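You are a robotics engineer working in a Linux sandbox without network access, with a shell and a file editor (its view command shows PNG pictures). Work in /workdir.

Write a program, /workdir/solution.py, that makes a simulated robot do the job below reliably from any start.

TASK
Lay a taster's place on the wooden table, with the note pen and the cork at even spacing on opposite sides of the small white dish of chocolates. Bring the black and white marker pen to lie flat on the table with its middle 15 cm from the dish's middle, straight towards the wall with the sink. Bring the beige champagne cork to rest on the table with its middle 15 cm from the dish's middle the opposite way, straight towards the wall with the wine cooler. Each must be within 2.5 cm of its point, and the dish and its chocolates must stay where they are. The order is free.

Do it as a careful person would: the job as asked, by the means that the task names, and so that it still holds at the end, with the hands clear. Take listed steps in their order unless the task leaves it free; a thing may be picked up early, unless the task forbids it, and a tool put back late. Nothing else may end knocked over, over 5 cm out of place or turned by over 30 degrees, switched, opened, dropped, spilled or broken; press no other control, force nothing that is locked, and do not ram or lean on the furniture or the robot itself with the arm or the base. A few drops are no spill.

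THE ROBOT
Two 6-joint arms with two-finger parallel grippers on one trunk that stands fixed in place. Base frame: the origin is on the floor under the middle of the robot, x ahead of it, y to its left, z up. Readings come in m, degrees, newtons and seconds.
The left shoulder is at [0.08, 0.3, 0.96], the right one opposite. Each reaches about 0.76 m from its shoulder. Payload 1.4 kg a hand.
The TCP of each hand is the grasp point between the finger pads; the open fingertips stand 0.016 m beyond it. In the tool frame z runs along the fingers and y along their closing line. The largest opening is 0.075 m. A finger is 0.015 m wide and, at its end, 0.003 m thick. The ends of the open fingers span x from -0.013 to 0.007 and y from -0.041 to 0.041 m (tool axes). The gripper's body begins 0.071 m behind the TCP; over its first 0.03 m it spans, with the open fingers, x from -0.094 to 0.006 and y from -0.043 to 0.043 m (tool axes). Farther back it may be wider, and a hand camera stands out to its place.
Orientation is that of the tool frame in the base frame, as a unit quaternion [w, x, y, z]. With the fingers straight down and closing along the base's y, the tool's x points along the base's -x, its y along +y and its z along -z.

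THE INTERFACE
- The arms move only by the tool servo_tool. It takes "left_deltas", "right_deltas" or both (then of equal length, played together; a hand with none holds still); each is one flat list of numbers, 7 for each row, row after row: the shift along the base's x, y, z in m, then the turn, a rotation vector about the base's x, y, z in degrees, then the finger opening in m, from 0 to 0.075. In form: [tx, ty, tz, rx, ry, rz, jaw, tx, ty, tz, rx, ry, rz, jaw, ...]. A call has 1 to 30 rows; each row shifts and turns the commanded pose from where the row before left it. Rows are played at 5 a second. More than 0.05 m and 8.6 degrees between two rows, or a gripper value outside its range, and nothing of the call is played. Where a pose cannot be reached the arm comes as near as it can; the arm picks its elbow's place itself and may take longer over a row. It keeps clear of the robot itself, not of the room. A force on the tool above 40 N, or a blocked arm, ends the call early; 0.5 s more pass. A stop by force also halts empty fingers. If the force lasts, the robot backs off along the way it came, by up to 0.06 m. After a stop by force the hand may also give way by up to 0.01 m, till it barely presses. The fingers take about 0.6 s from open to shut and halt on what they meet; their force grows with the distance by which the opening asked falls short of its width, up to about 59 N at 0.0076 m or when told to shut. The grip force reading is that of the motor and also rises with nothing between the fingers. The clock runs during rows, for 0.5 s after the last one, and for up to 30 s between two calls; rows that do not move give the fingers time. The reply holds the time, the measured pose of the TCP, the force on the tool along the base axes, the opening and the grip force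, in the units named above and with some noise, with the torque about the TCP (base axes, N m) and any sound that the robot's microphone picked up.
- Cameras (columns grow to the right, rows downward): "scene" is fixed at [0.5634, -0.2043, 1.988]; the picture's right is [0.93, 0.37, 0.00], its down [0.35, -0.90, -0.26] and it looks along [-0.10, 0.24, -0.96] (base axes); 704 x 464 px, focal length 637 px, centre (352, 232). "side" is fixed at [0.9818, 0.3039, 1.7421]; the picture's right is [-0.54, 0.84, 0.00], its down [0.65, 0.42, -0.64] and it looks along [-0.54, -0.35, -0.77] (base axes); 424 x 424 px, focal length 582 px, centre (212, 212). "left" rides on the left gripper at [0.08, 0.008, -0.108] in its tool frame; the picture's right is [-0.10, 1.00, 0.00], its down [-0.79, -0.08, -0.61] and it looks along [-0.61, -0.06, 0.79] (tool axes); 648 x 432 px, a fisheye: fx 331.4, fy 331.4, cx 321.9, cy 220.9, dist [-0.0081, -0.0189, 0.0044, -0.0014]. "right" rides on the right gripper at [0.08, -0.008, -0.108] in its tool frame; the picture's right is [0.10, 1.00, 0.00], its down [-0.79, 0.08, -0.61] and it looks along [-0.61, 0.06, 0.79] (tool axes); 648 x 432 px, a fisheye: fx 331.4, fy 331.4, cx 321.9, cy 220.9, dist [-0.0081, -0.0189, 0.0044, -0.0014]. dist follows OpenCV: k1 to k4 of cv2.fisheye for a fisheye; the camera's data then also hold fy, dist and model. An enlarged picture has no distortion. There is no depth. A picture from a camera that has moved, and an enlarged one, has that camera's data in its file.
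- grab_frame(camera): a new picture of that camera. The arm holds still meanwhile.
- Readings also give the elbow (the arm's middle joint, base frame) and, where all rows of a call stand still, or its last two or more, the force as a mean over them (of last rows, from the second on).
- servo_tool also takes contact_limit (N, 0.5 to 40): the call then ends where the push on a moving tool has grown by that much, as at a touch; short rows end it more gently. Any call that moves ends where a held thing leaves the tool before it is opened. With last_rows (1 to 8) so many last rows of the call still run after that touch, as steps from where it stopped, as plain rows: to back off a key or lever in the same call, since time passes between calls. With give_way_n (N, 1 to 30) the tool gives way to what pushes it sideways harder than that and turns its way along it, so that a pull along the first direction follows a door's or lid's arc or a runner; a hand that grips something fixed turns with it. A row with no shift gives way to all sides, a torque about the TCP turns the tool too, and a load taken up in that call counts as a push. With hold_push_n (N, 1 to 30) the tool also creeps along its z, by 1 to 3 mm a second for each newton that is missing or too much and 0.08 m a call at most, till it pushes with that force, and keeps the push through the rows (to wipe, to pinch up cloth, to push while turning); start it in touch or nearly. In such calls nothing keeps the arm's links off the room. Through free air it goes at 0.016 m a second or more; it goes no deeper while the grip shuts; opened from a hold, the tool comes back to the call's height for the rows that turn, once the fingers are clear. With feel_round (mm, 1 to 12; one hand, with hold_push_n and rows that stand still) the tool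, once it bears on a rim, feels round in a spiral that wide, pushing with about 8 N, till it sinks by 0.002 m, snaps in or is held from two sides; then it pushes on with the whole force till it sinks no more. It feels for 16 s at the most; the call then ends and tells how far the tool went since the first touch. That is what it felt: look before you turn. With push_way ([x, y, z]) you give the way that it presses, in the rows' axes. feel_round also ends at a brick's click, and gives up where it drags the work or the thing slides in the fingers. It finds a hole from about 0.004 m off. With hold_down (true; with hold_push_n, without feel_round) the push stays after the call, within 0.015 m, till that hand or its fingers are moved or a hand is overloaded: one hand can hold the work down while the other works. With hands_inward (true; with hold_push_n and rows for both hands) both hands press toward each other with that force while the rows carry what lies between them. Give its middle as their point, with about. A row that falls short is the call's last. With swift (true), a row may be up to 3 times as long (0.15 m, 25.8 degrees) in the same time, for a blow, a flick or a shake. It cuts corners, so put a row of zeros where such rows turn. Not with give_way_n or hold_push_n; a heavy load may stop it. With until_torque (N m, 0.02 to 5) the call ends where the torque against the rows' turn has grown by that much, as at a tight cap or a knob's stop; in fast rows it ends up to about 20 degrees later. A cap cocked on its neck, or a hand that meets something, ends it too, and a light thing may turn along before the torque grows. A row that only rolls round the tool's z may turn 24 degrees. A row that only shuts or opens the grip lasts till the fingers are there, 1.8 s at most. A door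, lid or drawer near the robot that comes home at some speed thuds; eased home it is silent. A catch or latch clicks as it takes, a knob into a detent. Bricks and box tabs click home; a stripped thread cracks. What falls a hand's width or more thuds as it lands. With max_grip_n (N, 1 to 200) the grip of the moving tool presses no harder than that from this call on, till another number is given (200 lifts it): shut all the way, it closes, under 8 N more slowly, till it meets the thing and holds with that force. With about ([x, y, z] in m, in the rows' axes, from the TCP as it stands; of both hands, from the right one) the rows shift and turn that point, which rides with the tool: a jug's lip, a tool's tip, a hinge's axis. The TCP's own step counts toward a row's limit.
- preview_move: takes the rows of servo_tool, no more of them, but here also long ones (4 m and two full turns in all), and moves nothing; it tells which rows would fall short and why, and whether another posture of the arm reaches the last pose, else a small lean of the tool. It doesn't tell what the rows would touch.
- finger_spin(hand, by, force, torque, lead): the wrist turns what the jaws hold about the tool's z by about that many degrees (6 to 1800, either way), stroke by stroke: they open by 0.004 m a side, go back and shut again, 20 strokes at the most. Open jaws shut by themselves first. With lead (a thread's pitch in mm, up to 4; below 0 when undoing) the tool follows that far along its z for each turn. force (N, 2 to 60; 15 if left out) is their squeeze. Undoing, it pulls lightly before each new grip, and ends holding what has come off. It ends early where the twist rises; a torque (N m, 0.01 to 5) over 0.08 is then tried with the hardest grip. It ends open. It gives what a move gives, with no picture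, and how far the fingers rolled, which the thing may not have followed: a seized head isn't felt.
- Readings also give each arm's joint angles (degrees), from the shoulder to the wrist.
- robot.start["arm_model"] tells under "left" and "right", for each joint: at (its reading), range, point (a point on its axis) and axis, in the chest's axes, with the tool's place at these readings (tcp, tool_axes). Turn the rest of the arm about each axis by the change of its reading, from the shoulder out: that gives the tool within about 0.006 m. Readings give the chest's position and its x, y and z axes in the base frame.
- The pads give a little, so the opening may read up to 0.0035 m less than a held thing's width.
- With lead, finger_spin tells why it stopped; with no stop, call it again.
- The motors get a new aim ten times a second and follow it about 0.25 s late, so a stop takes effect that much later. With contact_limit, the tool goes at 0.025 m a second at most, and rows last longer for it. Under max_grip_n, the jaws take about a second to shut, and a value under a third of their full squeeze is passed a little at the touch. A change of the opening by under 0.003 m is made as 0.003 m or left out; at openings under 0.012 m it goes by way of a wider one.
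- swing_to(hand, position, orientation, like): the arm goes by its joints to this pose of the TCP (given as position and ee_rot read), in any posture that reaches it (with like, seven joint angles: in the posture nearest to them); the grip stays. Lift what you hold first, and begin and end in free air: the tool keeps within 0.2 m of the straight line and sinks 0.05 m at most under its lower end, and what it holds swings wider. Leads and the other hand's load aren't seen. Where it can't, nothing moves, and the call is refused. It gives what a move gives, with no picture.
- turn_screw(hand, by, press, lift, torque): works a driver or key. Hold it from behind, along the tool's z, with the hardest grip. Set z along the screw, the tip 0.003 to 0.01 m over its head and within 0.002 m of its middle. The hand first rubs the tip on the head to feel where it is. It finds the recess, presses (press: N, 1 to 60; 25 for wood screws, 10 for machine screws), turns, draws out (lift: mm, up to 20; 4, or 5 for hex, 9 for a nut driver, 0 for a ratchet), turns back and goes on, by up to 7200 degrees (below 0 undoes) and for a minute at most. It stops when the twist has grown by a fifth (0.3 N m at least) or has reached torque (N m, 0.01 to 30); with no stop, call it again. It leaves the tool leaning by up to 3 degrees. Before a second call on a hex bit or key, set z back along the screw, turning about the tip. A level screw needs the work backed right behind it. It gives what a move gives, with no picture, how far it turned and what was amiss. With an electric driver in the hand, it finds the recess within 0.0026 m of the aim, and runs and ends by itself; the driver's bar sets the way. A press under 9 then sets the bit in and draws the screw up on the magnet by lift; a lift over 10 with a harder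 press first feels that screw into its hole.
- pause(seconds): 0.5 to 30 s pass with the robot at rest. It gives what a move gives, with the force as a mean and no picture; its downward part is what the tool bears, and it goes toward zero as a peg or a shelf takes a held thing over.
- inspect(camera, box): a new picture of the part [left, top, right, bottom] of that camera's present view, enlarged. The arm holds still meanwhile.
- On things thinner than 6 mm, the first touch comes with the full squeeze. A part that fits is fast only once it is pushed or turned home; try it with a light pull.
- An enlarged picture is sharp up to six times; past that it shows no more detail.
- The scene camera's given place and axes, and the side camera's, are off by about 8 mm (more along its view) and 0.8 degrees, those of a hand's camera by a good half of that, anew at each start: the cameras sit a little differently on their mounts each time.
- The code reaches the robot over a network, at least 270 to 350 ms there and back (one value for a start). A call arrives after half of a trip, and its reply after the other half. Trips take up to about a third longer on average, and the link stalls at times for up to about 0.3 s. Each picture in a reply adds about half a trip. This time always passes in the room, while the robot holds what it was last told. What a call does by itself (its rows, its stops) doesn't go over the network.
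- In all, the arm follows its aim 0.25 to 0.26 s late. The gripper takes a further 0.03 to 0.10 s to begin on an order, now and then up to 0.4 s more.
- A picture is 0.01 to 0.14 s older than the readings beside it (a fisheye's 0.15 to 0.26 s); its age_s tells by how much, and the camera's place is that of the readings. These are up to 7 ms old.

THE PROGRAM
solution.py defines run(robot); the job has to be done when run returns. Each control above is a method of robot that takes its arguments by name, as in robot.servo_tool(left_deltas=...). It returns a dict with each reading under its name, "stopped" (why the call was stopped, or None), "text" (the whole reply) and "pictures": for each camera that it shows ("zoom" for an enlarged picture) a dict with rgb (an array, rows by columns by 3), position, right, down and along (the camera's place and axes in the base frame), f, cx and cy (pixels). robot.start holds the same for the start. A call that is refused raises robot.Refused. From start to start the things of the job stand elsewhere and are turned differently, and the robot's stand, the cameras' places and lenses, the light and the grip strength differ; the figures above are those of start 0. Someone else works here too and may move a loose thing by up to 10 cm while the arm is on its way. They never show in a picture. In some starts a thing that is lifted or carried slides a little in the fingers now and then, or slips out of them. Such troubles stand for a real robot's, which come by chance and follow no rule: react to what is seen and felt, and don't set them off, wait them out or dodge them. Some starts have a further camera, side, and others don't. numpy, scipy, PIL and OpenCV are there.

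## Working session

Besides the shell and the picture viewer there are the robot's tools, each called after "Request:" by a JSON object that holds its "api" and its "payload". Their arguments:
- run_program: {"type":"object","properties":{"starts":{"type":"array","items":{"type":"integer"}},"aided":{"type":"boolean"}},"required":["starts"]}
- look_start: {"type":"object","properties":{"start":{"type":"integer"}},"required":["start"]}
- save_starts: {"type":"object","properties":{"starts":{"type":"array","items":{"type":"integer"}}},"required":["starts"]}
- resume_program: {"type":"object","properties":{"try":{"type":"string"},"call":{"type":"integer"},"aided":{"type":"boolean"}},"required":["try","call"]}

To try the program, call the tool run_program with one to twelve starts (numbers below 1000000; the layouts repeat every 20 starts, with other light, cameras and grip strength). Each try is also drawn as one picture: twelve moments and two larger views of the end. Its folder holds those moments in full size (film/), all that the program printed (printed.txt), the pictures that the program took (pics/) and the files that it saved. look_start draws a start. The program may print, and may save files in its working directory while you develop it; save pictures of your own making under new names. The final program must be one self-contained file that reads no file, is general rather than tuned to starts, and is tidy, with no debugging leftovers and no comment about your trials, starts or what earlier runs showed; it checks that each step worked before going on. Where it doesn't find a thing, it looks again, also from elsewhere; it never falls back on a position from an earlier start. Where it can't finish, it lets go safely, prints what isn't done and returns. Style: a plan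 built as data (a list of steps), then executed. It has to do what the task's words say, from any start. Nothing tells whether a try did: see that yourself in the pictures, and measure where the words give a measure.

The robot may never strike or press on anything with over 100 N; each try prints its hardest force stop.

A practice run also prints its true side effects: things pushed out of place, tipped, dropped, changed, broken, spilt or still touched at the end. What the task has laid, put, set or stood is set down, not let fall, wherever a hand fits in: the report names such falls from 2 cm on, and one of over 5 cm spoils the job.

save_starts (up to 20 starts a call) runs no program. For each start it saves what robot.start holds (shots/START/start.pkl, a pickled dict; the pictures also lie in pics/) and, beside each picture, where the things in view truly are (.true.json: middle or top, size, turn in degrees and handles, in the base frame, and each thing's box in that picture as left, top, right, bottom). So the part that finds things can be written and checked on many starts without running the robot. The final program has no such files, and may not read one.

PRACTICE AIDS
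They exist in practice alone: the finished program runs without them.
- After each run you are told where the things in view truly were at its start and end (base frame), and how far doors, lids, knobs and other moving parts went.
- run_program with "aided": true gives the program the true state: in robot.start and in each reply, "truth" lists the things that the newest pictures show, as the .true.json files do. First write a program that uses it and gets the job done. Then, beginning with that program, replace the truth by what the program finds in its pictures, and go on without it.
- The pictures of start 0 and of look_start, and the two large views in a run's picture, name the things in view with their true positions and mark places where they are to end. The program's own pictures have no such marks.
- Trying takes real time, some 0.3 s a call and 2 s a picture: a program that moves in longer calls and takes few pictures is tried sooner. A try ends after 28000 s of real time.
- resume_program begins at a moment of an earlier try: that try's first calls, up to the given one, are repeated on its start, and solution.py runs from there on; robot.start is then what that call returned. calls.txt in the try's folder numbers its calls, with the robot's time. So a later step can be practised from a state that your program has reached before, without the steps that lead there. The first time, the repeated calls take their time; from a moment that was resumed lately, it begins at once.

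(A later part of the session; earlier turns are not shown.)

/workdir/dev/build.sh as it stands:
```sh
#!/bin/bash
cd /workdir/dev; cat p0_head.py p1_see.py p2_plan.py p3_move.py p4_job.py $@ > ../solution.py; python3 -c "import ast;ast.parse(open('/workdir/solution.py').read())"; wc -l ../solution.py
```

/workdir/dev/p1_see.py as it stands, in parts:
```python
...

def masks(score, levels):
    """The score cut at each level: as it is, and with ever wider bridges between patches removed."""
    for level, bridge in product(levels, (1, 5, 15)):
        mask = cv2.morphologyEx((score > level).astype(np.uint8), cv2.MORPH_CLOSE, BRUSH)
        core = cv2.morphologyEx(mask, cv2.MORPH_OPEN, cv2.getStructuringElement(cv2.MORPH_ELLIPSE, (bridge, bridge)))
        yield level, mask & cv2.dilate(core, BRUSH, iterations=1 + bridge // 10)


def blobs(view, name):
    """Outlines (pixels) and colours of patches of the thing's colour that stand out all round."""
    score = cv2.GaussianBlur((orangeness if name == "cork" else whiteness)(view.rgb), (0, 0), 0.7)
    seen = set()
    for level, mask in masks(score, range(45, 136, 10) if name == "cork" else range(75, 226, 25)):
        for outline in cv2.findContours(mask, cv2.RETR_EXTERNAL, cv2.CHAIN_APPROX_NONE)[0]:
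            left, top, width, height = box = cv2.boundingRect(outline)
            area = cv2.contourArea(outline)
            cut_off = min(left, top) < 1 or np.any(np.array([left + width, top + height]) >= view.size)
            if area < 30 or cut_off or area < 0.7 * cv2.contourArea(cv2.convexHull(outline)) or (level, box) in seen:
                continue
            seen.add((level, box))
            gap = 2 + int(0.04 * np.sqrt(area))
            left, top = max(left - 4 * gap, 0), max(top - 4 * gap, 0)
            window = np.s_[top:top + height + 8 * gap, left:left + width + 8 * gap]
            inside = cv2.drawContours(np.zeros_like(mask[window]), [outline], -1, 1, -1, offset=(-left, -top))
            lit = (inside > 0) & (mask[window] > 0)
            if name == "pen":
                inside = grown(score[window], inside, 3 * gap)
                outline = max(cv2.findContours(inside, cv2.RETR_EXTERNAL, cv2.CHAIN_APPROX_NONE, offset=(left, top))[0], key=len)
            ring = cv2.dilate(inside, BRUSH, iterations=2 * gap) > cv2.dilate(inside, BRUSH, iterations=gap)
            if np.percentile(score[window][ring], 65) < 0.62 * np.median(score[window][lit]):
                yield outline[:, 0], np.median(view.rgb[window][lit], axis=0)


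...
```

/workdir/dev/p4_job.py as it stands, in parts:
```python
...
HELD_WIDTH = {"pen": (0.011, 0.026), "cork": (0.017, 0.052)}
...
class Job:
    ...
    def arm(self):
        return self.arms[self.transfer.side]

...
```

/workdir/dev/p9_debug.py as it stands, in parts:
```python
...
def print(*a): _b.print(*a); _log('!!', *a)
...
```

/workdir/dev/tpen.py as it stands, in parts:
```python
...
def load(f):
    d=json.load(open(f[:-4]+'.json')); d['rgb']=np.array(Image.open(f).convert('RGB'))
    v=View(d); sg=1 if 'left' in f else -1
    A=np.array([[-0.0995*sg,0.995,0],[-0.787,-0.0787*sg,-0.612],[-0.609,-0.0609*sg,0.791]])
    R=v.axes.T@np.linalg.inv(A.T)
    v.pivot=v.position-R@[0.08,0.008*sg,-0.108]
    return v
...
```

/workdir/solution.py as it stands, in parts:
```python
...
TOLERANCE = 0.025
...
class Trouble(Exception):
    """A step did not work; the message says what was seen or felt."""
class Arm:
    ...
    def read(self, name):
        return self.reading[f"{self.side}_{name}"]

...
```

```bash
cd /workdir; cat dev/p4_job.py; cat runs/014_start54/log.txt | cut -c1-220 | head -150
```

```text
# --------------------------------------------------------------------------------------- the job

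HALF_SIZE = {"dish": 0.075, "pen": 0.07, "cork": 0.025}
HELD_WIDTH = {"pen": (0.011, 0.026), "cork": (0.017, 0.052)}
GRIP_FORCE = 30
PARK_SWING = 45.0
MOST_TRIES = 5
SURE_FIT = 4.5


class Job:
    def __init__(self, robot):
        self.robot = robot
        self.troubles = (Trouble, robot.Refused)
        self.arms = {side: Arm(robot, side) for side in SHOULDER_AXIS}
        self.fixed = {name: View(robot.start["pictures"][name]) for name in ("scene", "side")
                      if name in robot.start["pictures"]}
        self.mounts = {side: mount_error(View(robot.start["pictures"][side], arm.pose[:3]),
                                         attitude(arm.pose).as_matrix(), arm.read("gripper_width"))
                       for side, arm in self.arms.items()}
        self.things = None                  # as the fixed cameras see them; None when out of date
        self.clutter = np.zeros((0, 2))
        self.bias = np.zeros(2)             # from the fixed cameras' places to the arms' readings
        self.failed = {name: [] for name in GOAL_FROM_DISH}
        self.allowed = dict.fromkeys(GOAL_FROM_DISH, GOOD_ENOUGH)
        self.name = self.transfer = self.sight = None

    # Looking

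    def picture(self, camera):
        view = View(self.robot.grab_frame(camera=camera)["pictures"][camera])
        if camera in self.arms:
            view.pivot = self.arms[camera].pose[:3]
            view.position = view.position + self.mounts[camera] @ view.axes
        return view

    def look_closely(self, camera, view, name, near, within):
        """The thing in an enlarged picture of the part of this view round `near`, or None."""
        ring = near + (HALF_SIZE[name] + within + 0.01) * heading(np.arange(0, 360, 20))
        pixels = view.pixels(np.concatenate([np.column_stack([ring, np.full(len(ring), TABLE_Z + height)])
                                             for height in (-0.01, 0.055)]))
        low, high = np.maximum(pixels.min(axis=0), 0), np.minimum(pixels.max(axis=0), view.size)
        if np.any(high - low < 16):
            return None
        zoom = self.robot.inspect(camera=camera, box=[int(edge) for edge in (*low, *high)])["pictures"]["zoom"]
        return next(iter(find(View(zoom), name, near, within)), None)

    def look_for(self, camera, view, name):
        """The best likeness of the thing in this view, or None. A fixed camera enlarges each likely place."""
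        if camera in self.arms:
            return next(iter(find(view, name, worst=SURE_FIT)), None)
        sights = []
        for candidate in find(view, name, worst=30)[:5]:
            if sight := self.look_closely(camera, view, name, candidate.xy, 0.025):
                sights.append(sight)
                if sight.misfit < SURE_FIT:
                    break
        return min(sights, key=lambda sight: sight.misfit, default=None)

    def vantages(self):
        """Cameras to look through, the arms being moved in between for other views."""
        yield from self.fixed
        for swing in (85, 10):
            for side, arm in self.arms.items():
                arm.cruise(aloft(side, swing))
            yield from self.fixed
        for side, arm in self.arms.items():
            for swing in (20, -10, -40):
                arm.travel(aloft(side, swing, z=1.11))
                yield side
            arm.cruise(aloft(side, PARK_SWING))

    def survey(self):
        """Find the three things, unless nothing has been handled since they were last seen."""
        if self.things is not None:
            return
        self.park()
        things = {}
        for camera in self.vantages():
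            view = self.picture(camera)
            seen = {name: sight for name in SHAPES if (sight := self.look_for(camera, view, name))}
            shifts = [things[name].xy - seen[name].xy for name in seen if name in things]
            shift = np.median(shifts, axis=0) if shifts else 0
            things = {**{name: replace(sight, xy=sight.xy + shift, rise=0.0) for name, sight in seen.items()}, **things}
            if camera == "scene" and "dish" in seen:
                self.clutter = clutter_in(view, things)
            if len(things) == len(SHAPES):
                break
        self.things = things
        self.park()

    def miss(self, name):
        """How far the thing is from its point; infinite if that can't be seen."""
        if name not in self.things or "dish" not in self.things:
            return np.inf
        return np.linalg.norm(self.things[name].xy - self.things["dish"].xy - GOAL_FROM_DISH[name])

    def look_from_hand(self, within):
        """See the thing in work from the hand's camera; it has to lie much as it was last seen."""
        last = self.sight
        for _ in range(2):
            for sight in find(self.picture(self.transfer.side), self.name, last.xy, within, known_yaw=last.yaw):
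                sight.yaw = sight.yaw if sight.lying else last.yaw
                if sight.lying == last.lying and abs(wrap(sight.yaw - last.yaw)) < 25:
                    self.sight = sight
                    return sight.xy - last.xy
        raise Trouble(f"the hand's camera doesn't show the {self.name} as it was seen before")

    # The steps of one transfer

    @property
    def arm(self):
        return self.arms[self.transfer.side]

    def plan(self, sides, held_by=None):
        things = {name: replace(thing, xy=thing.xy + self.bias) for name, thing in self.things.items()}
        things[self.name] = self.sight
        transfer = plan_transfer(self.name, things, self.clutter + self.bias, sides, self.failed[self.name], held_by)
        if transfer is None:
            raise Trouble(f"there is no clear way to take the {self.name} to its point")
        self.transfer = transfer

    def choose_grip(self):
        thing = self.things[self.name]
        self.sight = replace(thing, xy=thing.xy + self.bias)
        self.plan(list(self.arms))

    def hover(self):
        self.arm.jaw = self.transfer.grip.opening
        self.arm.cruise(hovers(self.sight, self.transfer.grip.pose(self.sight))[0])

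    def register(self):
        """See the thing from the hand, tie the fixed cameras' places to the arm's, and plan again.

        A large shift may also mean that the thing was moved. If the hand hides it from the scene
        camera, a new survey has to tell; a shift that is still there after that is the camera's.
        """
        shift = self.look_from_hand(0.06)
        fresh = self.look_closely("scene", self.fixed["scene"], self.name, self.sight.xy - self.bias, 0.045)
        if fresh and fresh.misfit < SURE_FIT:
            self.things[self.name] = fresh
        elif np.linalg.norm(shift) > 0.03 and len(self.failed[self.name]) % 2 == 0:
            raise Trouble(f"the {self.name} is not where it was seen")
        self.bias = self.sight.xy - self.things[self.name].xy
        self.plan([self.transfer.side])

    def home_in(self):
        """From the near hover, look and correct till the fingers are in line with the thing.

        Once other grips have failed too, the look from the far hover has to do if this one shows nothing.
        """
        for _ in range(4):
            self.arm.go(hovers(self.sight, self.transfer.grip.pose(self.sight))[1])
            try:
                shift = self.look_from_hand(0.02)
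            except Trouble:
                if len(self.failed[self.name]) < 2:
                    raise
                return
            self.bias = self.bias + shift
            if np.linalg.norm(shift) < 0.01 and abs(shift @ heading(self.arm.pose[3] + 90)) < 0.005:
                return
        raise Trouble(f"the hand doesn't come in line with the {self.name}")

    def grasp(self):
        grip, arm = self.transfer.grip, self.arm
        pick = grip.pose(self.sight)
        if self.sight.lying:
            arm.go(hovers(self.sight, pick)[1])
            arm.feel_down(pick[2])
        else:
            arm.go(pick, stride=0.012)
        narrowing = (grip.opening - 2 * SHAPES[self.name][0].height) / 2
        arm.set_jaw(0.0, narrowing * abs(np.sin(np.radians(grip.lean))), max_grip_n=GRIP_FORCE)
        self.check_hold()

    def check_hold(self):
        least, most = HELD_WIDTH[self.name]
        if not least < self.arm.read("gripper_width") < most:
            raise Trouble(f"the fingers stand {self.arm.read('gripper_width'):.3f} m apart: that is not the {self.name}")

    def lift(self):
        self.arm.go(shifted(self.transfer.grip.pose(self.sight), CARRY_LIFT), stride=0.012)
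        self.check_hold()

    def carry(self):
        """Carry the thing to just over its point, as the dish now gives it."""
        dish = self.things["dish"]
        self.things["dish"] = self.look_closely("scene", self.fixed["scene"], "dish", dish.xy, 0.12) or dish
        self.plan([self.transfer.side], self.transfer.grip)
        self.allowed[self.name] = np.clip(self.transfer.shortfall + 0.007, GOOD_ENOUGH, JUST_ENOUGH)
        self.arm.go(*self.transfer.route, stride=0.018)
        self.check_hold()

    def set_down(self):
        self.arm.feel_down(self.transfer.place[2])

    def let_go(self):
        self.arm.set_jaw(min(self.arm.read("gripper_width") + 0.024, WIDEST))

    def withdraw(self):
        self.arm.withdraw()

    def recover(self):
        """After trouble: set down whatever is still held, and draw back."""
        shut = self.arm.jaw == 0
        holding = shut and self.arm.read("gripper_width") > 0.008
        for step, needed in ((self.set_down, holding), (self.let_go, shut), (self.withdraw, True)):
            try:
                if needed:
                    step()
            except self.troubles as trouble:
                print(f"{self.name}: {trouble}")

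    # The steps of the plan

    def park(self):
        """Draw both hands up and back, out of the cameras' way."""
        for side, arm in self.arms.items():
            if not np.allclose(arm.aim, aloft(side, PARK_SWING)):
                arm.cruise(aloft(side, PARK_SWING))

    def bring(self, name):
        """Transfer the thing, again if need be, till it is seen at its point."""
        for attempt in range(MOST_TRIES):
            self.survey()
            if np.isinf(self.miss(name)):
                self.things = None
                raise Trouble(f"the {name} or the dish can't be seen")
            if self.miss(name) < (self.allowed[name] if attempt < 3 else JUST_ENOUGH):
                return
            self.name, self.transfer = name, None
            try:
                for step in TRANSFER:
                    step(self)
            except self.troubles as trouble:
                print(f"{name}: {trouble}")
                if self.transfer is None:
                    return
                self.failed[name].append(self.transfer)
                self.recover()
            finally:
                self.things = None

    def report(self):
        self.survey()
        for name in GOAL_FROM_DISH:
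            miss = self.miss(name)
            if np.isinf(miss):
                print(f"Not done: the {name} or the dish can't be seen.")
            else:
                print(f"{'Done' if miss < TOLERANCE else 'Not done'}: the {name} is {100 * miss:.1f} cm from its point.")


TRANSFER = [Job.choose_grip, Job.hover, Job.register, Job.hover, Job.home_in, Job.grasp, Job.lift, Job.carry,
            Job.set_down, Job.let_go, Job.withdraw]

PLAN = [
    ("look over the table", Job.survey, ()),
    ("place the cork", Job.bring, ("cork",)),
    ("place the pen", Job.bring, ("pen",)),
    ("check the cork", Job.bring, ("cork",)),
    ("check the pen", Job.bring, ("pen",)),
    ("report", Job.report, ()),
]


def run(robot):
    job = Job(robot)
    for title, step, arguments in PLAN:
        try:
            step(job, *arguments)
        except job.troubles as trouble:
            print(f"Could not {title}: {trouble}")
mounts {'left': [0.0005, -0.0016, -0.006], 'right': [-0.0054, 0.0045, 0.0019]}
    t4.5 l n17 at [0.2483, 0.4899, 1.0385] [45.4, 27.7, -0.1] lag [-2.6, -1.0, -1.5] Fz -2.4 w 0.0749 g 0.1  
    t8.7 r n17 at [0.251, -0.4892, 1.0399] [-44.2, 28.1, -0.2] lag [0.1, 1.7, -0.1] Fz -0.1 w 0.0749 g 0.1  
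   look scene dish near [0.6739, 0.0689] -> xy[0.6737, 0.0688] yaw129 up rise0 m0.9 tcp 
   look scene cork near [0.4908, 0.1679] -> xy[0.4913, 0.1683] yaw107 up rise0 m0.4 tcp 
   look scene pen near [0.4851, -0.1379] -> xy[0.4855, -0.1377] yaw-70 lying rise0 m0.2 tcp 
   look side dish near [0.6712, 0.0512] -> xy[0.6706, 0.0513] yaw116 up rise0 m2.1 tcp 
   look side cork near [0.6809, 0.4141] -> None tcp 
   look side cork near [0.6849, 0.4877] -> None tcp 
   look side cork near [0.4806, 0.1638] -> xy[0.4854, 0.1545] yaw114 up rise0 m9.3 tcp 
   look side cork near [0.6822, 0.3306] -> None tcp 
   look side pen near [0.4782, -0.1566] -> xy[0.4786, -0.1563] yaw-70 lying rise0 m0.4 tcp 
    t21.0 l n10 at [0.0832, 0.5643, 1.0385] [84.8, 27.6, -0.1] lag [-0.3, -4.7, -1.5] Fz -2.3 w 0.0749 g 0.0  
    t23.8 r n10 at [0.0839, -0.5689, 1.0415] [-84.7, 28.4, -0.1] lag [0.4, 0.1, 1.5] Fz -2.5 w 0.0749 g 0.1  
   look scene dish near [0.6739, 0.0689] -> xy[0.6737, 0.0688] yaw128 up rise0 m0.9 tcp 
   look scene cork near [0.4909, 0.1679] -> xy[0.4913, 0.1682] yaw108 up rise0 m0.3 tcp 
   look scene pen near [0.4852, -0.138] -> xy[0.4855, -0.1377] yaw-70 lying rise0 m0.2 tcp 
   look side dish near [0.6709, 0.0514] -> xy[0.6705, 0.0513] yaw117 up rise0 m2.0 tcp 
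   look side cork near [0.6826, 0.4069] -> None tcp 
   look side cork near [0.4841, 0.1556] -> xy[0.4856, 0.1544] yaw116 up rise0 m9.5 tcp 
   look side cork near [0.6846, 0.4874] -> None tcp 
   look side cork near [0.6829, 0.3312] -> None tcp 
   look side pen near [0.4781, -0.1565] -> xy[0.4787, -0.1563] yaw-70 lying rise0 m0.4 tcp 
    t37.5 l n17 at [0.3236, 0.3464, 1.0405] [9.8, 28.1, -0.2] lag [-2.3, -0.5, 0.5] Fz 2.1 w 0.0749 g 0.0  
    t41.6 r n17 at [0.3212, -0.3468, 1.036] [-10.5, 27.4, 0.1] lag [-4.7, 0.1, -4.0] Fz -2.4 w 0.0749 g 0.1  
   look scene dish near [0.6738, 0.0687] -> xy[0.6737, 0.0688] yaw130 up rise0 m0.9 tcp 
   look scene cork near [0.4908, 0.1681] -> xy[0.4913, 0.1683] yaw109 up rise-0 m0.4 tcp 
   look scene pen near [0.4852, -0.138] -> xy[0.4855, -0.1377] yaw-70 lying rise0 m0.2 tcp 
   look side dish near [0.6712, 0.0513] -> xy[0.6706, 0.0513] yaw118 up rise0 m2.1 tcp 
   look side cork near [0.4841, 0.1552] -> xy[0.4854, 0.1546] yaw115 up rise0 m8.0 tcp 
   look side cork near [0.6833, 0.4964] -> xy[0.686, 0.4883] yaw56 lying rise-0 m10.6 tcp 
   look side cork near [0.6811, 0.4145] -> None tcp 
   look side cork near [0.683, 0.3312] -> None tcp 
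   look side cork near [0.6865, 0.466] -> xy[0.6847, 0.4872] yaw-123 lying rise-0 m10.5 tcp 
   look side pen near [0.4781, -0.1565] -> xy[0.4786, -0.1563] yaw-70 lying rise0 m0.4 tcp 
    t54.5 l n4 at [0.3135, 0.3921, 1.1083] [20.1, 28.4, 0.1] lag [-0.2, -0.2, -1.7] Fz -5.5 w 0.0749 g 0.2  
   handview left dish None [0.3135, 0.3921, 1.1083, 20.1081, 28.3527, 0.1478]
   handview left cork xy[0.4554, 0.1621] yaw141 up rise-0 m1.6 [0.3135, 0.3921, 1.1083, 20.1081, 28.3527, 0.1478]
   handview left pen None [0.3135, 0.3921, 1.1083, 20.1081, 28.3527, 0.1478]
    t60.0 l n9 at [0.248, 0.4889, 1.0378] [45.2, 27.4, -0.1] lag [-2.9, -2.0, -2.2] Fz -4.9 w 0.0749 g 0.0  
    t62.8 r n10 at [0.2502, -0.4888, 1.0401] [-44.5, 28.0, -0.3] lag [-0.7, 2.1, 0.1] Fz -0.6 w 0.0749 g 0.1  
  step choose_grip cork
   plan cork ('left', Grip(way=-170, tilt=50, opening=0.075, cost=0.25, twist=0.0, lean=0.0, offset=0.0), [0.6737, 0.2188, 0.957, -7.5392, 50.0, 0.0], 2, np.float64(0.6))
  step hover cork
    t68.1 l n22 at [0.3944, 0.1957, 1.0214] [-29.2, 49.5, -0.2] lag [-0.1, -0.8, 0.4] Fz 3.6 w 0.0749 g 0.0  
  step register cork
   hand cork xy[0.4859, 0.1598] yaw141 up rise-6 m1.5 bias [0.0, 0.0]
   look scene cork near [0.4859, 0.1598] -> xy[0.4912, 0.1682] yaw110 up rise0 m0.4 tcp 
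   plan cork ('left', Grip(way=-160, tilt=50, opening=0.075, cost=0.25, twist=0.0, lean=0.0, offset=0.0), [0.6684, 0.2103, 0.9508, -8.386, 50.0, 0.0], 2, np.float64(0.5))
  step hover cork
    t71.1 l n2 at [0.4144, 0.1847, 1.0119] [-19.9, 48.8, 0.1] lag [-5.5, 1.6, -2.9] Fz -1.6 w 0.0749 g 0.1  
  step home_in cork
    t72.3 l n2 at [0.4503, 0.1719, 0.9884] [-20.0, 49.2, 0.0] lag [-5.5, 1.5, -2.4] Fz 0.8 w 0.0749 g 0.1  
    t73.3 l n1 at [0.456, 0.1707, 0.99] [-19.6, 50.0, -0.1] lag [-4.4, 1.5, -2.8] Fz -0.5 w 0.0749 g 0.1  
   hand cork xy[0.4874, 0.1608] yaw141 up rise-11 m1.9 bias [-0.0053, -0.0085]
  step grasp cork
    t76.0 l n5 at [0.4857, 0.1607, 0.9491] [-19.6, 50.1, -0.1] lag [-1.7, -0.1, 3.3] Fz 2.0 w 0.0749 g 0.1  
    t77.0 l n1 at [0.4872, 0.1605, 0.9463] [-19.6, 50.1, -0.1] lag [-1.6, -0.4, 3.3] Fz 1.7 w 0.0749 g 0.1  
    t81.0 l n7 at [0.4897, 0.1596, 0.9471] [-19.5, 50.7, 0.0] lag [0.9, -1.3, 4.1] Fz 1.41 w 0.03 g 26.4  
  step lift cork
    t82.4 l n3 at [0.4856, 0.161, 0.9686] [-19.7, 49.3, -0.1] lag [-1.8, 0.2, -7.2] Fz -2.1 w 0.03 g 26.3  
    t83.4 l n1 at [0.4879, 0.1616, 0.9755] [-19.5, 49.6, -0.2] lag [-1.0, 1.0, -6.4] Fz -0.5 w 0.03 g 25.3  
  step carry cork
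   look scene dish near [0.6737, 0.0688] -> xy[0.674, 0.0689] yaw-174 up rise0 m0.8 tcp 
   plan cork ('left', Grip(way=-160, tilt=50, opening=0.075, cost=0.25, twist=0.0, lean=0.0, offset=0.0), [0.6701, 0.2115, 0.9458, -8.2548, 50.0, 0.0], 2, np.float64(0.5))
    t87.1 l n12 at [0.6678, 0.2103, 0.97] [-8.7, 50.1, 0.1] lag [-2.3, -1.2, 4.2] Fz -3.5 w 0.03 g 25.4  
    t88.1 l n1 at [0.6694, 0.21, 0.9675] [-8.4, 50.2, -0.3] lag [-2.6, -2.5, 5.3] Fz -3.1 w 0.03 g 26.4  
  step set_down cork
    t89.5 l n3 at [0.6713, 0.2104, 0.9665] [-8.3, 50.7, -0.3] lag [-0.7, -2.1, 10.3] Fz 2.46 w 0.03 g 26.3  
    t90.9 l n3 at [0.6707, 0.2104, 0.9597] [-8.4, 50.5, -0.2] lag [-1.3, -2.1, 9.5] Fz 2.39 w 0.03 g 25.9  
    t92.3 l n3 at [0.6705, 0.2108, 0.9572] [-8.4, 50.5, -0.2] lag [-1.5, -1.7, 10.0] Fz 1.76 w 0.03 g 25.5  
    t93.7 l n3 at [0.6703, 0.2108, 0.9534] [-8.4, 50.5, -0.2] lag [-1.7, -1.7, 9.2] Fz 1.93 w 0.03 g 25.8  
    t95.1 l n3 at [0.6705, 0.2104, 0.9513] [-8.4, 50.5, -0.2] lag [-1.5, -2.1, 10.1] Fz 1.68 w 0.03 g 26.4  
    t96.5 l n3 at [0.6712, 0.2108, 0.9488] [-8.3, 50.7, -0.3] lag [-0.8, -1.7, 10.6] Fz 2.51 w 0.03 g 25.8  
    t97.8 l n3 at [0.6727, 0.2109, 0.9484] [-8.3, 51.2, -0.2] lag [0.7, -1.6, 13.2] Fz 2.76 w 0.03 g 26.8  
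    t99.2 l n3 at [0.6742, 0.2111, 0.9484] [-8.3, 51.7, -0.2] lag [2.2, -1.4, 16.2] Fz 3.36 w 0.03 g 25.6  
    t100.6 l n3 at [0.6755, 0.211, 0.9482] [-8.2, 52.1, -0.1] lag [3.5, -1.5, 19.0] Fz 3.91 w 0.03 g 26.5  
    t101.6 l n1 at [0.6756, 0.211, 0.9484] [-8.3, 52.1, -0.2] lag [3.6, -1.5, 10.8] Fz 0.0 w 0.03 g 26.7  
  step let_go cork
    t104.0 l n7 at [0.6745, 0.211, 0.9474] [-8.1, 51.9, -0.1] lag [2.5, -1.5, 9.8] Fz 0.25 w 0.054 g 0.0  
  step withdraw cork
    t106.2 l n7 at [0.6347, 0.2164, 1.0034] [-8.3, 51.7, -0.2] lag [2.2, -0.6, -4.6] Fz 0.2 w 0.054 g 0.1  
    t110.6 l n18 at [0.2538, 0.4938, 1.04] [45.4, 28.4, 0.0] lag [2.9, 2.9, 0.0] Fz 1.6 w 0.054 g 0.2  
   look scene dish near [0.6737, 0.0687] -> xy[0.6737, 0.0688] yaw129 up rise0 m0.9 tcp 
   look scene cork near [0.6764, 0.2187] -> xy[0.6763, 0.219] yaw160 up rise0 m0.2 tcp 
   look scene pen near [0.4851, -0.1379] -> xy[0.4855, -0.1377] yaw-70 lying rise0 m0.2 tcp 
  step choose_grip pen
   plan pen ('right', Grip(way=0, tilt=45, opening=0.058, cost=3.089938271604938, twist=15, lean=7, offset=0.015), [0.6519, -0.0949, 0.9363, 19.1146, 45.0, 0.0], 2, np.float64(6.4))
  step hover pen
    t122.6 r n33 at [0.4441, -0.0931, 1.0007] [-54.7, 44.8, 7.1] lag [-2.2, -2.0, 1.0] Fz -4.3 w 0.0581 g 0.0  
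  step register pen
   hand pen xy[0.481, -0.144] yaw-71 lying rise5 m0.9 bias [-0.0039, -0.0074]
   look scene pen near [0.4849, -0.1365] -> None tcp 
   plan pen ('right', Grip(way=0, tilt=45, opening=0.058, cost=5.984753086419753, twist=15, lean=14, offset=0.03), [0.6409, -0.0974, 0.9412, 19.2296, 45.0, 0.0], 2, np.float64(7.9))
  step hover pen
    t125.4 r n2 at [0.4402, -0.0764, 0.9998] [-56.3, 44.8, 12.4] lag [-0.5, -0.5, -8.0] Fz -1.7 w 0.0581 g 0.1  
  step home_in pen
    t126.8 r n3 at [0.4688, -0.1178, 0.9678] [-56.3, 45.5, 13.4] lag [0.3, -0.3, -5.0] Fz 1.7 w 0.0581 g 0.2  
    t127.8 r n1 at [0.4686, -0.1181, 0.9691] [-56.4, 45.3, 13.5] lag [0.3, -0.9, -7.9] Fz -0.8 w 0.0581 g 0.0  
    t128.7 r n1 at [0.4683, -0.117, 0.975] [-56.1, 44.7, 14.3] lag [0.1, -0.3, -5.1] Fz 1.3 w 0.0581 g 0.0  
   hand pen xy[0.4846, -0.1505] yaw-72 lying rise5 m1.1 bias [-0.0045, -0.0062]
  step grasp pen
    t130.6 r n1 at [0.4713, -0.1217, 0.9742] [-56.8, 44.9, 14.4] lag [-1.1, 2.2, 1.7] Fz 0.7 w 0.0581 g 0.0  
    t131.9 r n3 at [0.4713, -0.1214, 0.9704] [-56.7, 44.9, 14.5] lag [-1.1, 2.5, 3.9] Fz 2.2 w 0.0581 g 0.1  
    t133.3 r n3 at [0.4711, -0.123, 0.9631] [-56.9, 44.8, 14.4] lag [-1.3, 0.9, 2.6] Fz 1.34 w 0.0581 g 0.2  
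    t134.7 r n3 at [0.472, -0.1226, 0.958] [-56.9, 44.8, 14.7] lag [-0.4, 1.3, 3.5] Fz 2.14 w 0.0581 g 0.0  
    t136.1 r n3 at [0.4725, -0.1225, 0.9557] [-56.9, 44.9, 14.9] lag [0.1, 1.4, 4.2] Fz 2.27 w 0.0581 g 0.1  
    t137.5 r n3 at [0.4717, -0.1232, 0.9524] [-56.9, 44.8, 14.7] lag [-0.7, 0.7, 3.9] Fz 1.93 w 0.0581 g 0.1  
    t138.9 r n3 at [0.4722, -0.1232, 0.9498] [-57.0, 44.9, 14.8] lag [-0.2, 0.7, 4.3] Fz 1.18 w 0.0581 g 0.1  
    t140.3 r n3 at [0.473, -0.1232, 0.9481] [-57.0, 44.9, 14.8] lag [0.6, 0.7, 5.6] Fz 1.95 w 0.0581 g 0.0  
    t141.7 r n3 at [0.4731, -0.1232, 0.9463] [-57.0, 44.9, 14.9] lag [0.7, 0.7, 6.8] Fz 3.87 w 0.0581 g 0.1  
    t143.1 r n3 at [0.473, -0.1231, 0.9461] [-56.9, 45.2, 14.9] lag [0.6, 0.8, 9.6] Fz 4.35 w 0.0581 g 0.1  
    t144.5 r n3 at [0.473, -0.1229, 0.9459] [-56.7, 45.4, 15.0] lag [0.6, 1.0, 12.4] Fz 5.9 w 0.0581 g 0.1  
    t145.5 r n1 at [0.4728, -0.1228, 0.9462] [-56.7, 45.4, 15.0] lag [0.4, 1.1, 7.1] Fz 2.8 w 0.0581 g 0.2  
    t147.8 r n7 at [0.4729, -0.1235, 0.9437] [-56.7, 45.8, 14.9] lag [0.5, 0.4, 9.4] Fz 2.72 w 0.0161 g 25.5  
  step lift pen
    t149.4 r n4 at [0.4709, -0.1253, 0.9722] [-56.7, 45.6, 13.4] lag [-1.5, -1.4, -5.3] Fz -1.3 w 0.0161 g 27.0  
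    t150.4 r n1 at [0.4723, -0.123, 0.9784] [-56.8, 44.7, 14.2] lag [-1.4, -0.4, -3.7] Fz -2.6 w 0.0161 g 26.6  
  step carry pen
   look scene dish near [0.6737, 0.0688] -> xy[0.6739, 0.0689] yaw132 up rise0 m0.8 tcp 
   plan pen ('right', Grip(way=0, tilt=45, opening=0.058, cost=5.984753086419753, twist=15, lean=14, offset=0.03), [0.6445, -0.1035, 0.941, 18.5816, 45.0, 0.0], 2, np.float64(6.7))
    t153.4 r n18 at [0.5494, -0.1158, 0.9768] [-17.8, 45.0, 6.7] lag [0.0, 0.0, 0.0] Fz -0.4 w 0.0 g 0.1 stopped in row 9 (right hand): the held thing left the tool; the commanded pose is now the measured one ['stopped i
!! pen: stopped in row 9 (right hand): the held thing left the tool; the commanded pose is now the measured one
    t155.8 r n7 at [0.5492, -0.1151, 0.9773] [-17.8, 45.0, 6.8] lag [-0.2, 0.7, 0.5] Fz 0.43 w 0.024 g 0.1  
    t157.4 r n4 at [0.5296, -0.1094, 0.9987] [-17.6, 44.2, 6.1] lag [0.9, -0.9, -9.3] Fz -1.8 w 0.024 g 0.1  
    t163.2 r n25 at [0.2532, -0.4946, 1.0415] [-45.1, 28.4, 0.1] lag [2.3, -3.7, 1.5] Fz 2.9 w 0.024 g 0.1  
   look scene dish near [0.6737, 0.0687] -> xy[0.6737, 0.0688] yaw129 up rise0 m0.9 tcp 
   look scene cork near [0.6764, 0.2187] -> xy[0.6764, 0.219] yaw164 up rise0 m0.2 tcp 
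   look scene pen near [0.5567, -0.1058] -> xy[0.5565, -0.1056] yaw-25 lying rise0 m0.2 tcp 
  step choose_grip pen
   plan pen ('right', Grip(way=0, tilt=45, opening=0.048, cost=2.0025, twist=0, lean=0, offset=0.03), [0.6444, -0.1036, 0.9363, 18.5786, 45.0, 0.0], 2, np.float64(7.2))
  step hover pen
    t173.4 r n28 at [0.481, -0.0862, 0.9988] [-24.3, 44.9, 0.5] lag [-1.9, -1.2, 2.5] Fz -3.5 w 0.048 g 0.1  
  step register pen
   hand pen xy[0.5517, -0.1103] yaw-26 lying rise8 m1.1 bias [-0.0009, -0.0128]
   look scene pen near [0.5526, -0.0975] -> None tcp 
   plan pen ('right', Grip(way=0, tilt=45, opening=0.048, cost=2.0025, twist=0, lean=0, offset=0.03), [0.6406, -0.0959, 0.9442, 19.3703, 45.0, 0.0], 2, np.float64(7.2))
  step hover pen
    t176.2 r n1 at [0.4775, -0.0765, 1.0057] [-26.0, 44.8, 0.2] lag [-2.5, -1.6, 1.5] Fz -4.0 w 0.048 g 0.0  
  step home_in pen
    t177.6 r n3 at [0.5217, -0.0988, 0.9759] [-26.6, 45.5, 0.3] lag [-3.1, -1.8, 6.7] Fz 0.5 w 0.048 g 0.0  
    t178.6 r n1 at [0.5235, -0.0979, 0.9678] [-26.3, 44.8, -0.0] lag [-4.0, -2.4, 4.3] Fz -1.2 w 0.048 g 0.1  
   hand pen xy[0.5516, -0.1141] yaw-27 lying rise8 m1.1 bias [-0.0048, -0.0047]
  step grasp pen
    t180.4 r n1 at [0.5239, -0.0995, 0.9684] [-26.5, 44.9, 0.1] lag [-0.9, 1.1, -0.6] Fz -0.1 w 0.048 g 0.0  
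    t181.8 r n3 at [0.5233, -0.0998, 0.9628] [-26.5, 44.8, -0.2] lag [-1.5, 0.8, -0.2] Fz 2.1 w 0.048 g 0.1  
    t183.2 r n3 at [0.5223, -0.1004, 0.955] [-26.5, 44.5, -0.4] lag [-2.5, 0.2, -2.0] Fz 1.55 w 0.048 g 0.1  
    t184.6 r n3 at [0.5224, -0.1009, 0.9517] [-26.6, 44.4, -0.5] lag [-2.4, -0.3, -2.3] Fz 1.44 w 0.048 g 0.0  
    t186.0 r n3 at [0.5228, -0.1006, 0.9507] [-26.5, 44.6, -0.4] lag [-2.0, -0.0, -0.3] Fz 1.93 w 0.048 g 0.0  
    t187.3 r n3 at [0.5224, -0.1007, 0.9473] [-26.7, 44.5, -0.5] lag [-2.4, -0.1, -0.7] Fz 1.36 w 0.048 g 0.0  
```

```bash
cd /workdir; sed -n 150,260p runs/014_start54/log.txt | cut -c1-200 | grep -v "n3 at"; ls runs/014_start54; cat runs/014_start54/printed.txt | tail -8; awk 'length>120 {print FILENAME": "FNR": "length}' dev/p[0-4]*.py; python3 -m pyflakes solution.py 2>&1 | head
```

```text
    t192.5 r n1 at [0.5228, -0.101, 0.9456] [-26.6, 44.8, -0.0] lag [-2.0, -0.4, 1.0] Fz 1.5 w 0.048 g 0.0  
    t196.1 r n7 at [0.5245, -0.1002, 0.9448] [-26.5, 45.2, 0.5] lag [-0.3, 0.4, 0.2] Fz 1.69 w 0.0161 g 26.2  
  step lift pen
  step carry pen
   look scene dish near [0.6737, 0.0688] -> xy[0.6739, 0.0689] yaw132 up rise0 m0.9 tcp 
   plan pen ('right', Grip(way=0, tilt=45, opening=0.048, cost=2.0025, twist=0, lean=0, offset=0.03), [0.6406, -0.0993, 0.944, 19.0643, 45.0, 0.0], 2, np.float64(2.5))
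    t201.0 r n12 at [0.6164, -0.1063, 0.9777] [16.9, 45.7, 0.0] lag [0.0, 0.0, 0.0] Fz -0.3 w 0.0 g 7.9 stopped in row 10 (right hand): the held thing left the tool; the commanded pose is now the meas
!! pen: stopped in row 10 (right hand): the held thing left the tool; the commanded pose is now the measured one
    t203.4 r n7 at [0.6163, -0.1058, 0.9777] [17.0, 45.7, -0.0] lag [-0.1, 0.5, 0.0] Fz 1.7 w 0.024 g 0.0  
    t205.0 r n4 at [0.5985, -0.1108, 1.0025] [17.1, 45.6, -0.1] lag [2.5, 1.2, -5.5] Fz 3.1 w 0.024 g 0.1  
    t209.8 r n20 at [0.2553, -0.493, 1.0409] [-44.7, 28.1, 0.1] lag [4.4, -2.1, 0.9] Fz 1.8 w 0.024 g 0.2  
   look scene dish near [0.6737, 0.0687] -> xy[0.6737, 0.0688] yaw129 up rise0 m0.9 tcp 
   look scene cork near [0.6764, 0.2187] -> xy[0.6763, 0.219] yaw160 up rise0 m0.2 tcp 
   look scene pen near [0.619, -0.0773] -> xy[0.6189, -0.077] yaw9 lying rise0 m0.2 tcp 
  step choose_grip pen
   plan pen ('right', Grip(way=0, tilt=45, opening=0.048, cost=2.0025, twist=0, lean=0, offset=0.03), [0.6405, -0.0995, 0.9363, 19.0582, 45.0, 0.0], 2, np.float64(10.6))
  step hover pen
    t219.0 r n22 at [0.5349, -0.0989, 0.9978] [9.4, 44.8, -0.0] lag [-0.2, -1.0, 1.5] Fz 3.3 w 0.048 g 0.1  
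  step register pen
   hand pen xy[0.6178, -0.0837] yaw7 lying rise9 m1.9 bias [-0.0049, -0.0084]
   look scene pen near [0.6227, -0.0753] -> xy[0.6191, -0.0772] yaw8 lying rise0 m2.3 tcp 
   plan pen ('right', Grip(way=0, tilt=45, opening=0.048, cost=2.0025, twist=0, lean=0, offset=0.03), [0.6442, -0.0976, 0.9448, 19.1126, 45.0, 0.0], 2, np.float64(10.8))
  step hover pen
    t221.9 r n1 at [0.5371, -0.0963, 1.0088] [8.0, 45.3, 0.0] lag [-1.4, -2.2, 4.0] Fz 0.7 w 0.048 g 0.0  
  step home_in pen
    t224.2 r n1 at [0.5892, -0.0862, 0.9715] [7.5, 45.5, 0.1] lag [-1.5, -0.1, 2.7] Fz -3.0 w 0.048 g 0.1  
   hand pen xy[0.6149, -0.0863] yaw8 lying rise11 m2.0 bias [-0.0012, -0.0065]
  step grasp pen
    t226.0 r n1 at [0.5844, -0.0898, 0.9624] [7.4, 44.1, -0.3] lag [-0.8, 0.4, -9.6] Fz 0.9 w 0.048 g 0.1  
    t227.0 r n1 at [0.5848, -0.0901, 0.9696] [7.6, 44.7, -0.3] lag [-1.0, 0.5, -10.7] Fz 0.8 w 0.048 g 0.1  
    t240.7 r n1 at [0.5861, -0.0905, 0.949] [7.3, 45.5, 0.0] lag [0.3, 0.1, -4.5] Fz -1.7 w 0.048 g 0.2  
    t244.3 r n7 at [0.5849, -0.0908, 0.9488] [7.6, 45.2, 0.1] lag [-0.9, -0.2, -4.7] Fz 0.07 w 0.0161 g 26.1  
  step lift pen
    t245.5 r n2 at [0.5847, -0.0915, 0.9764] [7.5, 45.0, 0.0] lag [-0.5, -1.3, -0.6] Fz 0.1 w 0.0158 g 26.0  
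  step carry pen
   look scene dish near [0.6737, 0.0688] -> xy[0.6738, 0.0689] yaw132 up rise0 m0.7 tcp 
   plan pen ('right', Grip(way=0, tilt=45, opening=0.048, cost=2.0025, twist=0, lean=0, offset=0.03), [0.6413, -0.1, 0.947, 18.9854, 45.0, 0.0], 2, np.float64(2.3))
    t247.9 r n5 at [0.6407, -0.1001, 0.9715] [18.9, 45.6, 0.1] lag [-0.6, -0.1, 4.5] Fz -2.1 w 0.0158 g 26.0  
    t248.9 r n1 at [0.641, -0.1, 0.9672] [19.0, 44.8, -0.0] lag [-0.8, -0.1, 3.9] Fz -4.7 w 0.0158 g 25.8  
  step set_down pen
    t261.0 r n1 at [0.6399, -0.0999, 0.9511] [19.0, 44.8, -0.0] lag [-1.9, 0.0, 3.3] Fz -3.1 w 0.0158 g 26.0  
  step let_go pen
    t263.4 r n7 at [0.6412, -0.0998, 0.953] [19.1, 45.0, -0.0] lag [-0.6, 0.1, 5.2] Fz -2.6 w 0.0398 g 0.0  
  step withdraw pen
    t265.4 r n6 at [0.6067, -0.1111, 1.003] [19.3, 44.6, -0.1] lag [1.9, 1.3, -5.0] Fz 2.3 w 0.0398 g 0.1  
    t270.2 r n20 at [0.2525, -0.4935, 1.0411] [-44.9, 28.2, -0.1] lag [1.6, -2.6, 1.1] Fz 1.6 w 0.0398 g 0.1  
   look scene dish near [0.6737, 0.0687] -> xy[0.6737, 0.0688] yaw129 up rise0 m0.9 tcp 
   look scene cork near [0.6764, 0.2187] -> xy[0.6763, 0.219] yaw164 up rise0 m0.1 tcp 
   look scene pen near [0.6722, -0.0799] -> xy[0.6722, -0.0797] yaw20 lying rise0 m0.2 tcp 
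!! Done: the cork is 0.3 cm from its point.
!! Done: the pen is 0.2 cm from its point.
calls.txt
film
film.png
log.txt
pics
printed.txt
solution.py
pen: stopped in row 9 (right hand): the held thing left the tool; the commanded pose is now the measured one
pen: stopped in row 10 (right hand): the held thing left the tool; the commanded pose is now the measured one
Done: the cork is 0.3 cm from its point.
Done: the pen is 0.2 cm from its point.
dev/p1_see.py: 147: 129
dev/p4_job.py: 180: 121
dev/p4_job.py: 252: 121
python3.13: No module named pyflakes
```

```bash
cd /workdir; ls shots/3 shots/3/pics; python3 - <<'E'
import json,glob
d=json.load(open(glob.glob('shots/3/pics/*scene*.true.json')[0]))
print(json.dumps(d)[:2500])
E
```

```text
shots/3:
pics
start.pkl

shots/3/pics:
000_left.json
000_left.png
000_left.true.json
000_right.json
000_right.png
000_right.true.json
000_scene.json
000_scene.png
000_scene.true.json
000_side.json
000_side.png
000_side.true.json
{"time_s": 0.0, "things": [{"name": "marker pen", "centre": [0.456, -0.403, 0.929], "size": [0.135, 0.02, 0.018], "yaw": -70.0, "tilt": 0, "foot_top_z": [0.92, 0.938], "box": [186, 220, 254, 267]}, {"name": "tasting table", "top": [0.693, -0.25, 0.92], "size": [1.46, 0.675], "yaw": -90.0}, {"name": "champagne cork", "centre": [0.566, -0.099, 0.944], "size": [0.032, 0.032, 0.048], "yaw": 66.0, "tilt": 0, "foot_top_z": [0.92, 0.968], "box": [387, 245, 405, 267]}, {"name": "small dish", "centre": [0.722, -0.255, 0.93], "size": [0.144, 0.14, 0.02], "yaw": -90.0, "tilt": 0, "foot_top_z": [0.92, 0.94], "box": [291, 322, 374, 408]}, {"name": "left table drawer", "centre": [0.565, 0.082, 0.799], "handles": [[0.352, 0.082, 0.814]], "moves": "slides", "axis": [-1.0, 0.0, 0.0], "now": 0.0, "shut_open": [0.0, 0.34]}, {"name":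 "right table drawer", "centre": [0.564, -0.578, 0.799], "handles": [[0.352, -0.578, 0.814]], "moves": "slides", "axis": [-1.0, 0.0, 0.0], "now": 0.0, "shut_open": [0.0, 0.34]}, {"name": "jar lid", "centre": [0.733, 0.289, 0.981], "size": [0.046, 0.046, 0.013], "yaw": -94.0, "tilt": 0, "foot_top_z": [0.974, 0.987], "box": [626, 273, 657, 301]}, {"name": "jar lid", "centre": [0.73, 0.211, 0.981], "size": [0.046, 0.046, 0.013], "yaw": -87.0, "tilt": 0, "foot_top_z": [0.974, 0.987], "box": [583, 283, 613, 310]}, {"name": "aroma jar", "centre": [0.733, 0.289, 0.952], "size": [0.054, 0.054, 0.064], "yaw": -94.0, "tilt": 0, "foot_top_z": [0.92, 0.984], "box": [611, 275, 647, 308]}, {"name": "jar lid", "centre": [0.735, 0.367, 0.981], "size": [0.046, 0.046, 0.013], "yaw": -92.0, "tilt": 0, "foot_top_z": [0.974, 0.987], "box": [669, 263, 699, 290]}, {"name": "aroma jar", "centre": [0.73, 0.211, 0.952], "size": [0.054, 0.054, 0.064], "yaw": -87.0, "tilt": 0, "foot_top_z": [0.92, 0.984], "box": [570, 284, 603, 318]}, {"name": "aroma jar", "centre": [0.735, 0.367, 0.952], "size": [0.054, 0.054, 0.064], "yaw": -92.0, "tilt": 0, "foot_top_z": [0.92, 0.984], "box": [653, 265, 689, 298]}]}
```

```bash
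cd /workdir; python3 - <<'E'
import re
p='dev/p1_see.py'; s=open(p).read()
old="""                outline = max(cv2.findContours(inside, cv2.RETR_EXTERNAL, cv2.CHAIN_APPROX_NONE, offset=(left, top))[0], key=len)
"""
new="""                outline = max(outlines(inside), key=len) + np.int32([left, top])
"""
assert old in s; s=s.replace(old,new)
old="""        for outline in cv2.findContours(mask, cv2.RETR_EXTERNAL, cv2.CHAIN_APPROX_NONE)[0]:
"""
new="""        for outline in outlines(mask):
"""
assert old in s; s=s.replace(old,new)
old="""def masks(score, levels):
"""
new="""def outlines(mask):
    return cv2.findContours(mask, cv2.RETR_EXTERNAL, cv2.CHAIN_APPROX_NONE)[0]


def masks(score, levels):
"""
assert old in s; s=s.replace(old,new)
open(p,'w').write(s)
p='dev/p4_job.py'; s=open(p).read()
old="""        least, most = HELD_WIDTH[self.name]
        if not least < self.arm.read("gripper_width") < most:
            raise Trouble(f"the fingers stand {self.arm.read('gripper_width'):.3f} m apart: that is not the {self.name}")
"""
new="""        least, most = HELD_WIDTH[self.name]
        width = self.arm.read("gripper_width")
        if not least < width < most:
            raise Trouble(f"the fingers stand {width:.3f} m apart: they don't hold the {self.name}")
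"""
assert old in s; s=s.replace(old,new)
old="""            else:
                print(f"{'Done' if miss < TOLERANCE else 'Not done'}: the {name} is {100 * miss:.1f} cm from its point.")
"""
new="""            else:
                verdict = "Done" if miss < TOLERANCE else "Not done"
                print(f"{verdict}: the {name} is {100 * miss:.1f} cm from its point.")
"""
assert old in s; s=s.replace(old,new)
open(p,'w').write(s)
E
dev/build.sh; awk 'length>120 {print FNR": "length}' solution.py; python3 - <<'E'
import ast,collections,re
src=open('/workdir/solution.py').read()
t=ast.parse(src)
names=collections.Counter(re.findall(r'[A-Za-z_][A-Za-z_0-9]*',src))
for n in ast.walk(t):
    if isinstance(n,(ast.FunctionDef,ast.ClassDef)) and names[n.name]<2: print('unused def',n.name)
    if isinstance(n,ast.Name) and isinstance(n.ctx,ast.Store) and names[n.id]<2: print('unused',n.id)
    if isinstance(n,ast.arg) and names[n.arg]<2: print('unused arg',n.arg)
    if isinstance(n,ast.alias) and names[n.asname or n.name.split('.')[-1]]<2: print('unused import',n.name)
E
cat dev/tsee.py | head -40
```

```text
979 ../solution.py
unused def run
import pickle, json, sys, time, numpy as np
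exec(open('/workdir/dev/p0_head.py').read()+open('/workdir/dev/p1_see.py').read())
N={'pen':'marker pen','cork':'champagne cork','dish':'small dish'}
cam=sys.argv[1]
rel=[]
for s in range(int(sys.argv[2]),int(sys.argv[3])):
    d=pickle.load(open(f'/workdir/shots/{s}/start.pkl','rb'))
    if cam not in d['pictures']: print(s,'no',cam); continue
    T={o['name']:o for o in json.load(open(f'/workdir/shots/{s}/pics/000_scene.true.json'))['things']}
    v=View(d['pictures'][cam]); line=f'{s:2d}'; t=time.time(); E={}
    for n in N:
        f=find(v,n,worst=40); tr=np.array(T[N[n]]['centre'][:2])
        if not f: line+=f' | {n} NONE'; continue
        e=(f[0].xy-tr)*1000; E[n]=e
        line+=f' | {n} {e[0]:4.0f} {e[1]:4.0f} m{f[0].misfit:4.1f}'+(f' y{f[0].yaw:4.0f}' if f[0].lying else '')+''.join(f' [{g.misfit:.0f}]' for g in f[1:3])
    if len(E)==3: rel.append([*E['dish'],*(E['pen']-E['dish']),*(E['cork']-E['dish'])])
    print(line,f'{time.time()-t:.1f}s')
rel=np.array(rel); print('mean',rel.mean(0).round(1),'std',rel.std(0).round(1),'max',abs(rel).max(0).round(1))
```

```bash
cd /workdir; python3 - <<'E'
import json,collections
c=collections.Counter()
for s in range(80):
    d=json.load(open(f'shots/{s}/pics/000_scene.true.json'))
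    t=[o for o in d['things'] if o['name']=='tasting table']
    c[(t[0]['yaw'],t[0]['top'][2]) if t else None]+=1
print(c)
E
python3 dev/tsee.py scene 0 40 | tail -42
```

```text
Counter({(-90.0, 0.92): 80})
 0 | pen    7    1 m 2.4 y -70 | cork    6    5 m 3.8 [9] [9] | dish    7    2 m 1.4 1.4s
 1 | pen   -1   -9 m 1.5 y -70 | cork   -0   -9 m 0.9 [9] [10] | dish   -3  -10 m 1.0 1.9s
 2 | pen   -3   19 m 1.3 y -71 | cork   -2   15 m 0.9 [8] [9] | dish   -5   18 m 0.9 1.7s
 3 | pen    1    1 m 1.1 y -70 | cork   -4    1 m 4.9 [8] [9] | dish   -3    4 m 0.9 2.1s
 4 | pen    7    2 m 2.3 y -70 | cork    4   -1 m 1.7 [5] [7] | dish    2    1 m 0.9 1.5s
 5 | pen    2  -13 m 1.0 y -69 [28] | cork   -4  -16 m 4.2 [7] [7] | dish   -3  -14 m 1.0 1.5s
 6 | pen    2    3 m 2.1 y -69 | cork    3    6 m 1.7 [9] [10] | dish    1    3 m 0.7 1.3s
 7 | pen  -14    2 m 2.5 y -70 | cork  -17    5 m 1.9 [5] [7] | dish  -15    4 m 0.8 1.7s
 8 | pen   11    1 m 3.2 y -70 [12] | cork   13    6 m 1.7 [6] [8] | dish   14    2 m 1.4 2.1s
 9 | pen    9   -2 m 1.3 y -70 | cork    6   -7 m 1.5 [8] [9] | dish    4   -4 m 1.0 1.2s
10 | pen   -1    4 m 3.7 y -69 [38] | cork   -1    4 m 3.8 [6] [7] | dish   -2    3 m 1.2 2.4s
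11 | pen   16  -14 m 2.1 y -70 | cork   14  -12 m 1.8 [6] [7] | dish   15  -12 m 1.0 1.5s
12 | pen   -1    4 m 1.8 y -70 | cork   -0    9 m 3.6 | dish   -0    5 m 0.9 0.7s
13 | pen   12    2 m 2.3 y -70 | cork   10    8 m 3.2 [7] [7] | dish   14    5 m 1.7 1.7s
14 | pen   -2   26 m 1.7 y -70 | cork   -3   29 m 2.6 [8] [10] | dish   -2   25 m 1.4 1.9s
15 | pen   20   20 m 1.7 y -71 | cork   20   21 m 1.6 [10] | dish   20   18 m 1.1 1.0s
16 | pen   14   15 m 1.1 y -70 | cork   15   15 m 0.8 [9] [10] | dish   14   15 m 1.3 1.6s
17 | pen   -1  -12 m 0.9 y -70 | cork   -4  -14 m 0.6 | dish   -3  -13 m 0.9 0.5s
18 | pen    0   14 m 1.7 y -70 | cork    0   18 m 2.5 [6] [7] | dish    1   16 m 1.1 2.1s
19 | pen  -19  -16 m 1.8 y -69 | cork  -22  -13 m 1.1 [5] [7] | dish  -21  -13 m 0.8 2.2s
20 | pen   -3    1 m 1.5 y -70 | cork   -5   -1 m 0.8 | dish   -6    1 m 0.9 0.6s
21 | pen    2   -3 m 1.3 y -70 | cork   -2   -4 m 0.7 | dish    0   -2 m 1.1 0.6s
22 | pen   -4  -18 m 1.9 y -69 | cork   -9  -18 m 3.5 | dish   -6  -16 m 1.0 0.7s
23 | pen   22   -7 m 1.0 y -70 | cork   17  -10 m 3.9 | dish   17   -8 m 1.1 0.7s
24 | pen  -12    4 m 1.2 y -69 | cork  -15    2 m 2.6 [11] [11] | dish  -17    1 m 0.7 1.0s
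25 | pen  -10    8 m 1.9 y -71 | cork   -8    7 m 2.1 [9] [10] | dish  -12    4 m 1.0 1.1s
26 | pen   11    7 m 0.9 y -69 | cork    7    6 m 3.2 [7] [9] | dish    7    8 m 0.8 1.7s
27 | pen   11   18 m 1.1 y -71 | cork   14   25 m 4.7 [9] | dish   12   17 m 1.4 1.2s
28 | pen   -7   13 m 2.7 y -70 | cork   -8   20 m 4.5 [8] [9] | dish   -4   14 m 1.5 1.8s
29 | pen  -11    4 m 2.7 y -71 [23] | cork  -10   13 m 2.6 [6] [9] | dish   -9    7 m 1.1 1.4s
30 | pen   16   -6 m 1.3 y -70 | cork   11  -10 m 4.5 | dish   12   -6 m 1.2 0.8s
31 | pen    2   10 m 1.0 y -70 | cork   -0   10 m 1.1 [8] [9] | dish    0   11 m 1.2 1.7s
32 | pen    6   -1 m 1.1 y -70 | cork    4   -3 m 1.1 [6] | dish    3   -2 m 0.9 1.1s
33 | pen   15   -7 m 3.4 y -70 | cork   14   -4 m 4.7 [7] [8] | dish   17   -7 m 1.3 2.3s
34 | pen    6  -10 m 1.4 y -69 | cork    2   -8 m 2.5 [6] [7] | dish    4   -9 m 1.8 1.9s
35 | pen   -8    7 m 2.6 y -70 [21] | cork  -13   11 m 4.7 | dish   -9    9 m 0.7 0.8s
36 | pen   10  -10 m 2.4 y -70 | cork    8   -6 m 1.0 [5] [7] | dish   10   -8 m 1.6 1.2s
37 | pen   11  -14 m 1.8 y -71 | cork   16  -11 m 1.3 [7] [8] | dish   13  -15 m 1.3 1.5s
38 | pen   11   -1 m 1.6 y -70 [18] | cork    9    0 m 2.6 [6] [8] | dish   10   -0 m 1.1 2.2s
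39 | pen    3    3 m 1.3 y -70 | cork    1    3 m 1.3 [8] [9] | dish    1    5 m 1.1 2.2s
mean [ 2.   1.5  1.3 -0.3 -0.3  0.8] std [ 9.8 10.2  2.2  1.6  1.9  2.6] max [20.6 25.5  5.3  3.5  4.5  7.4]
```

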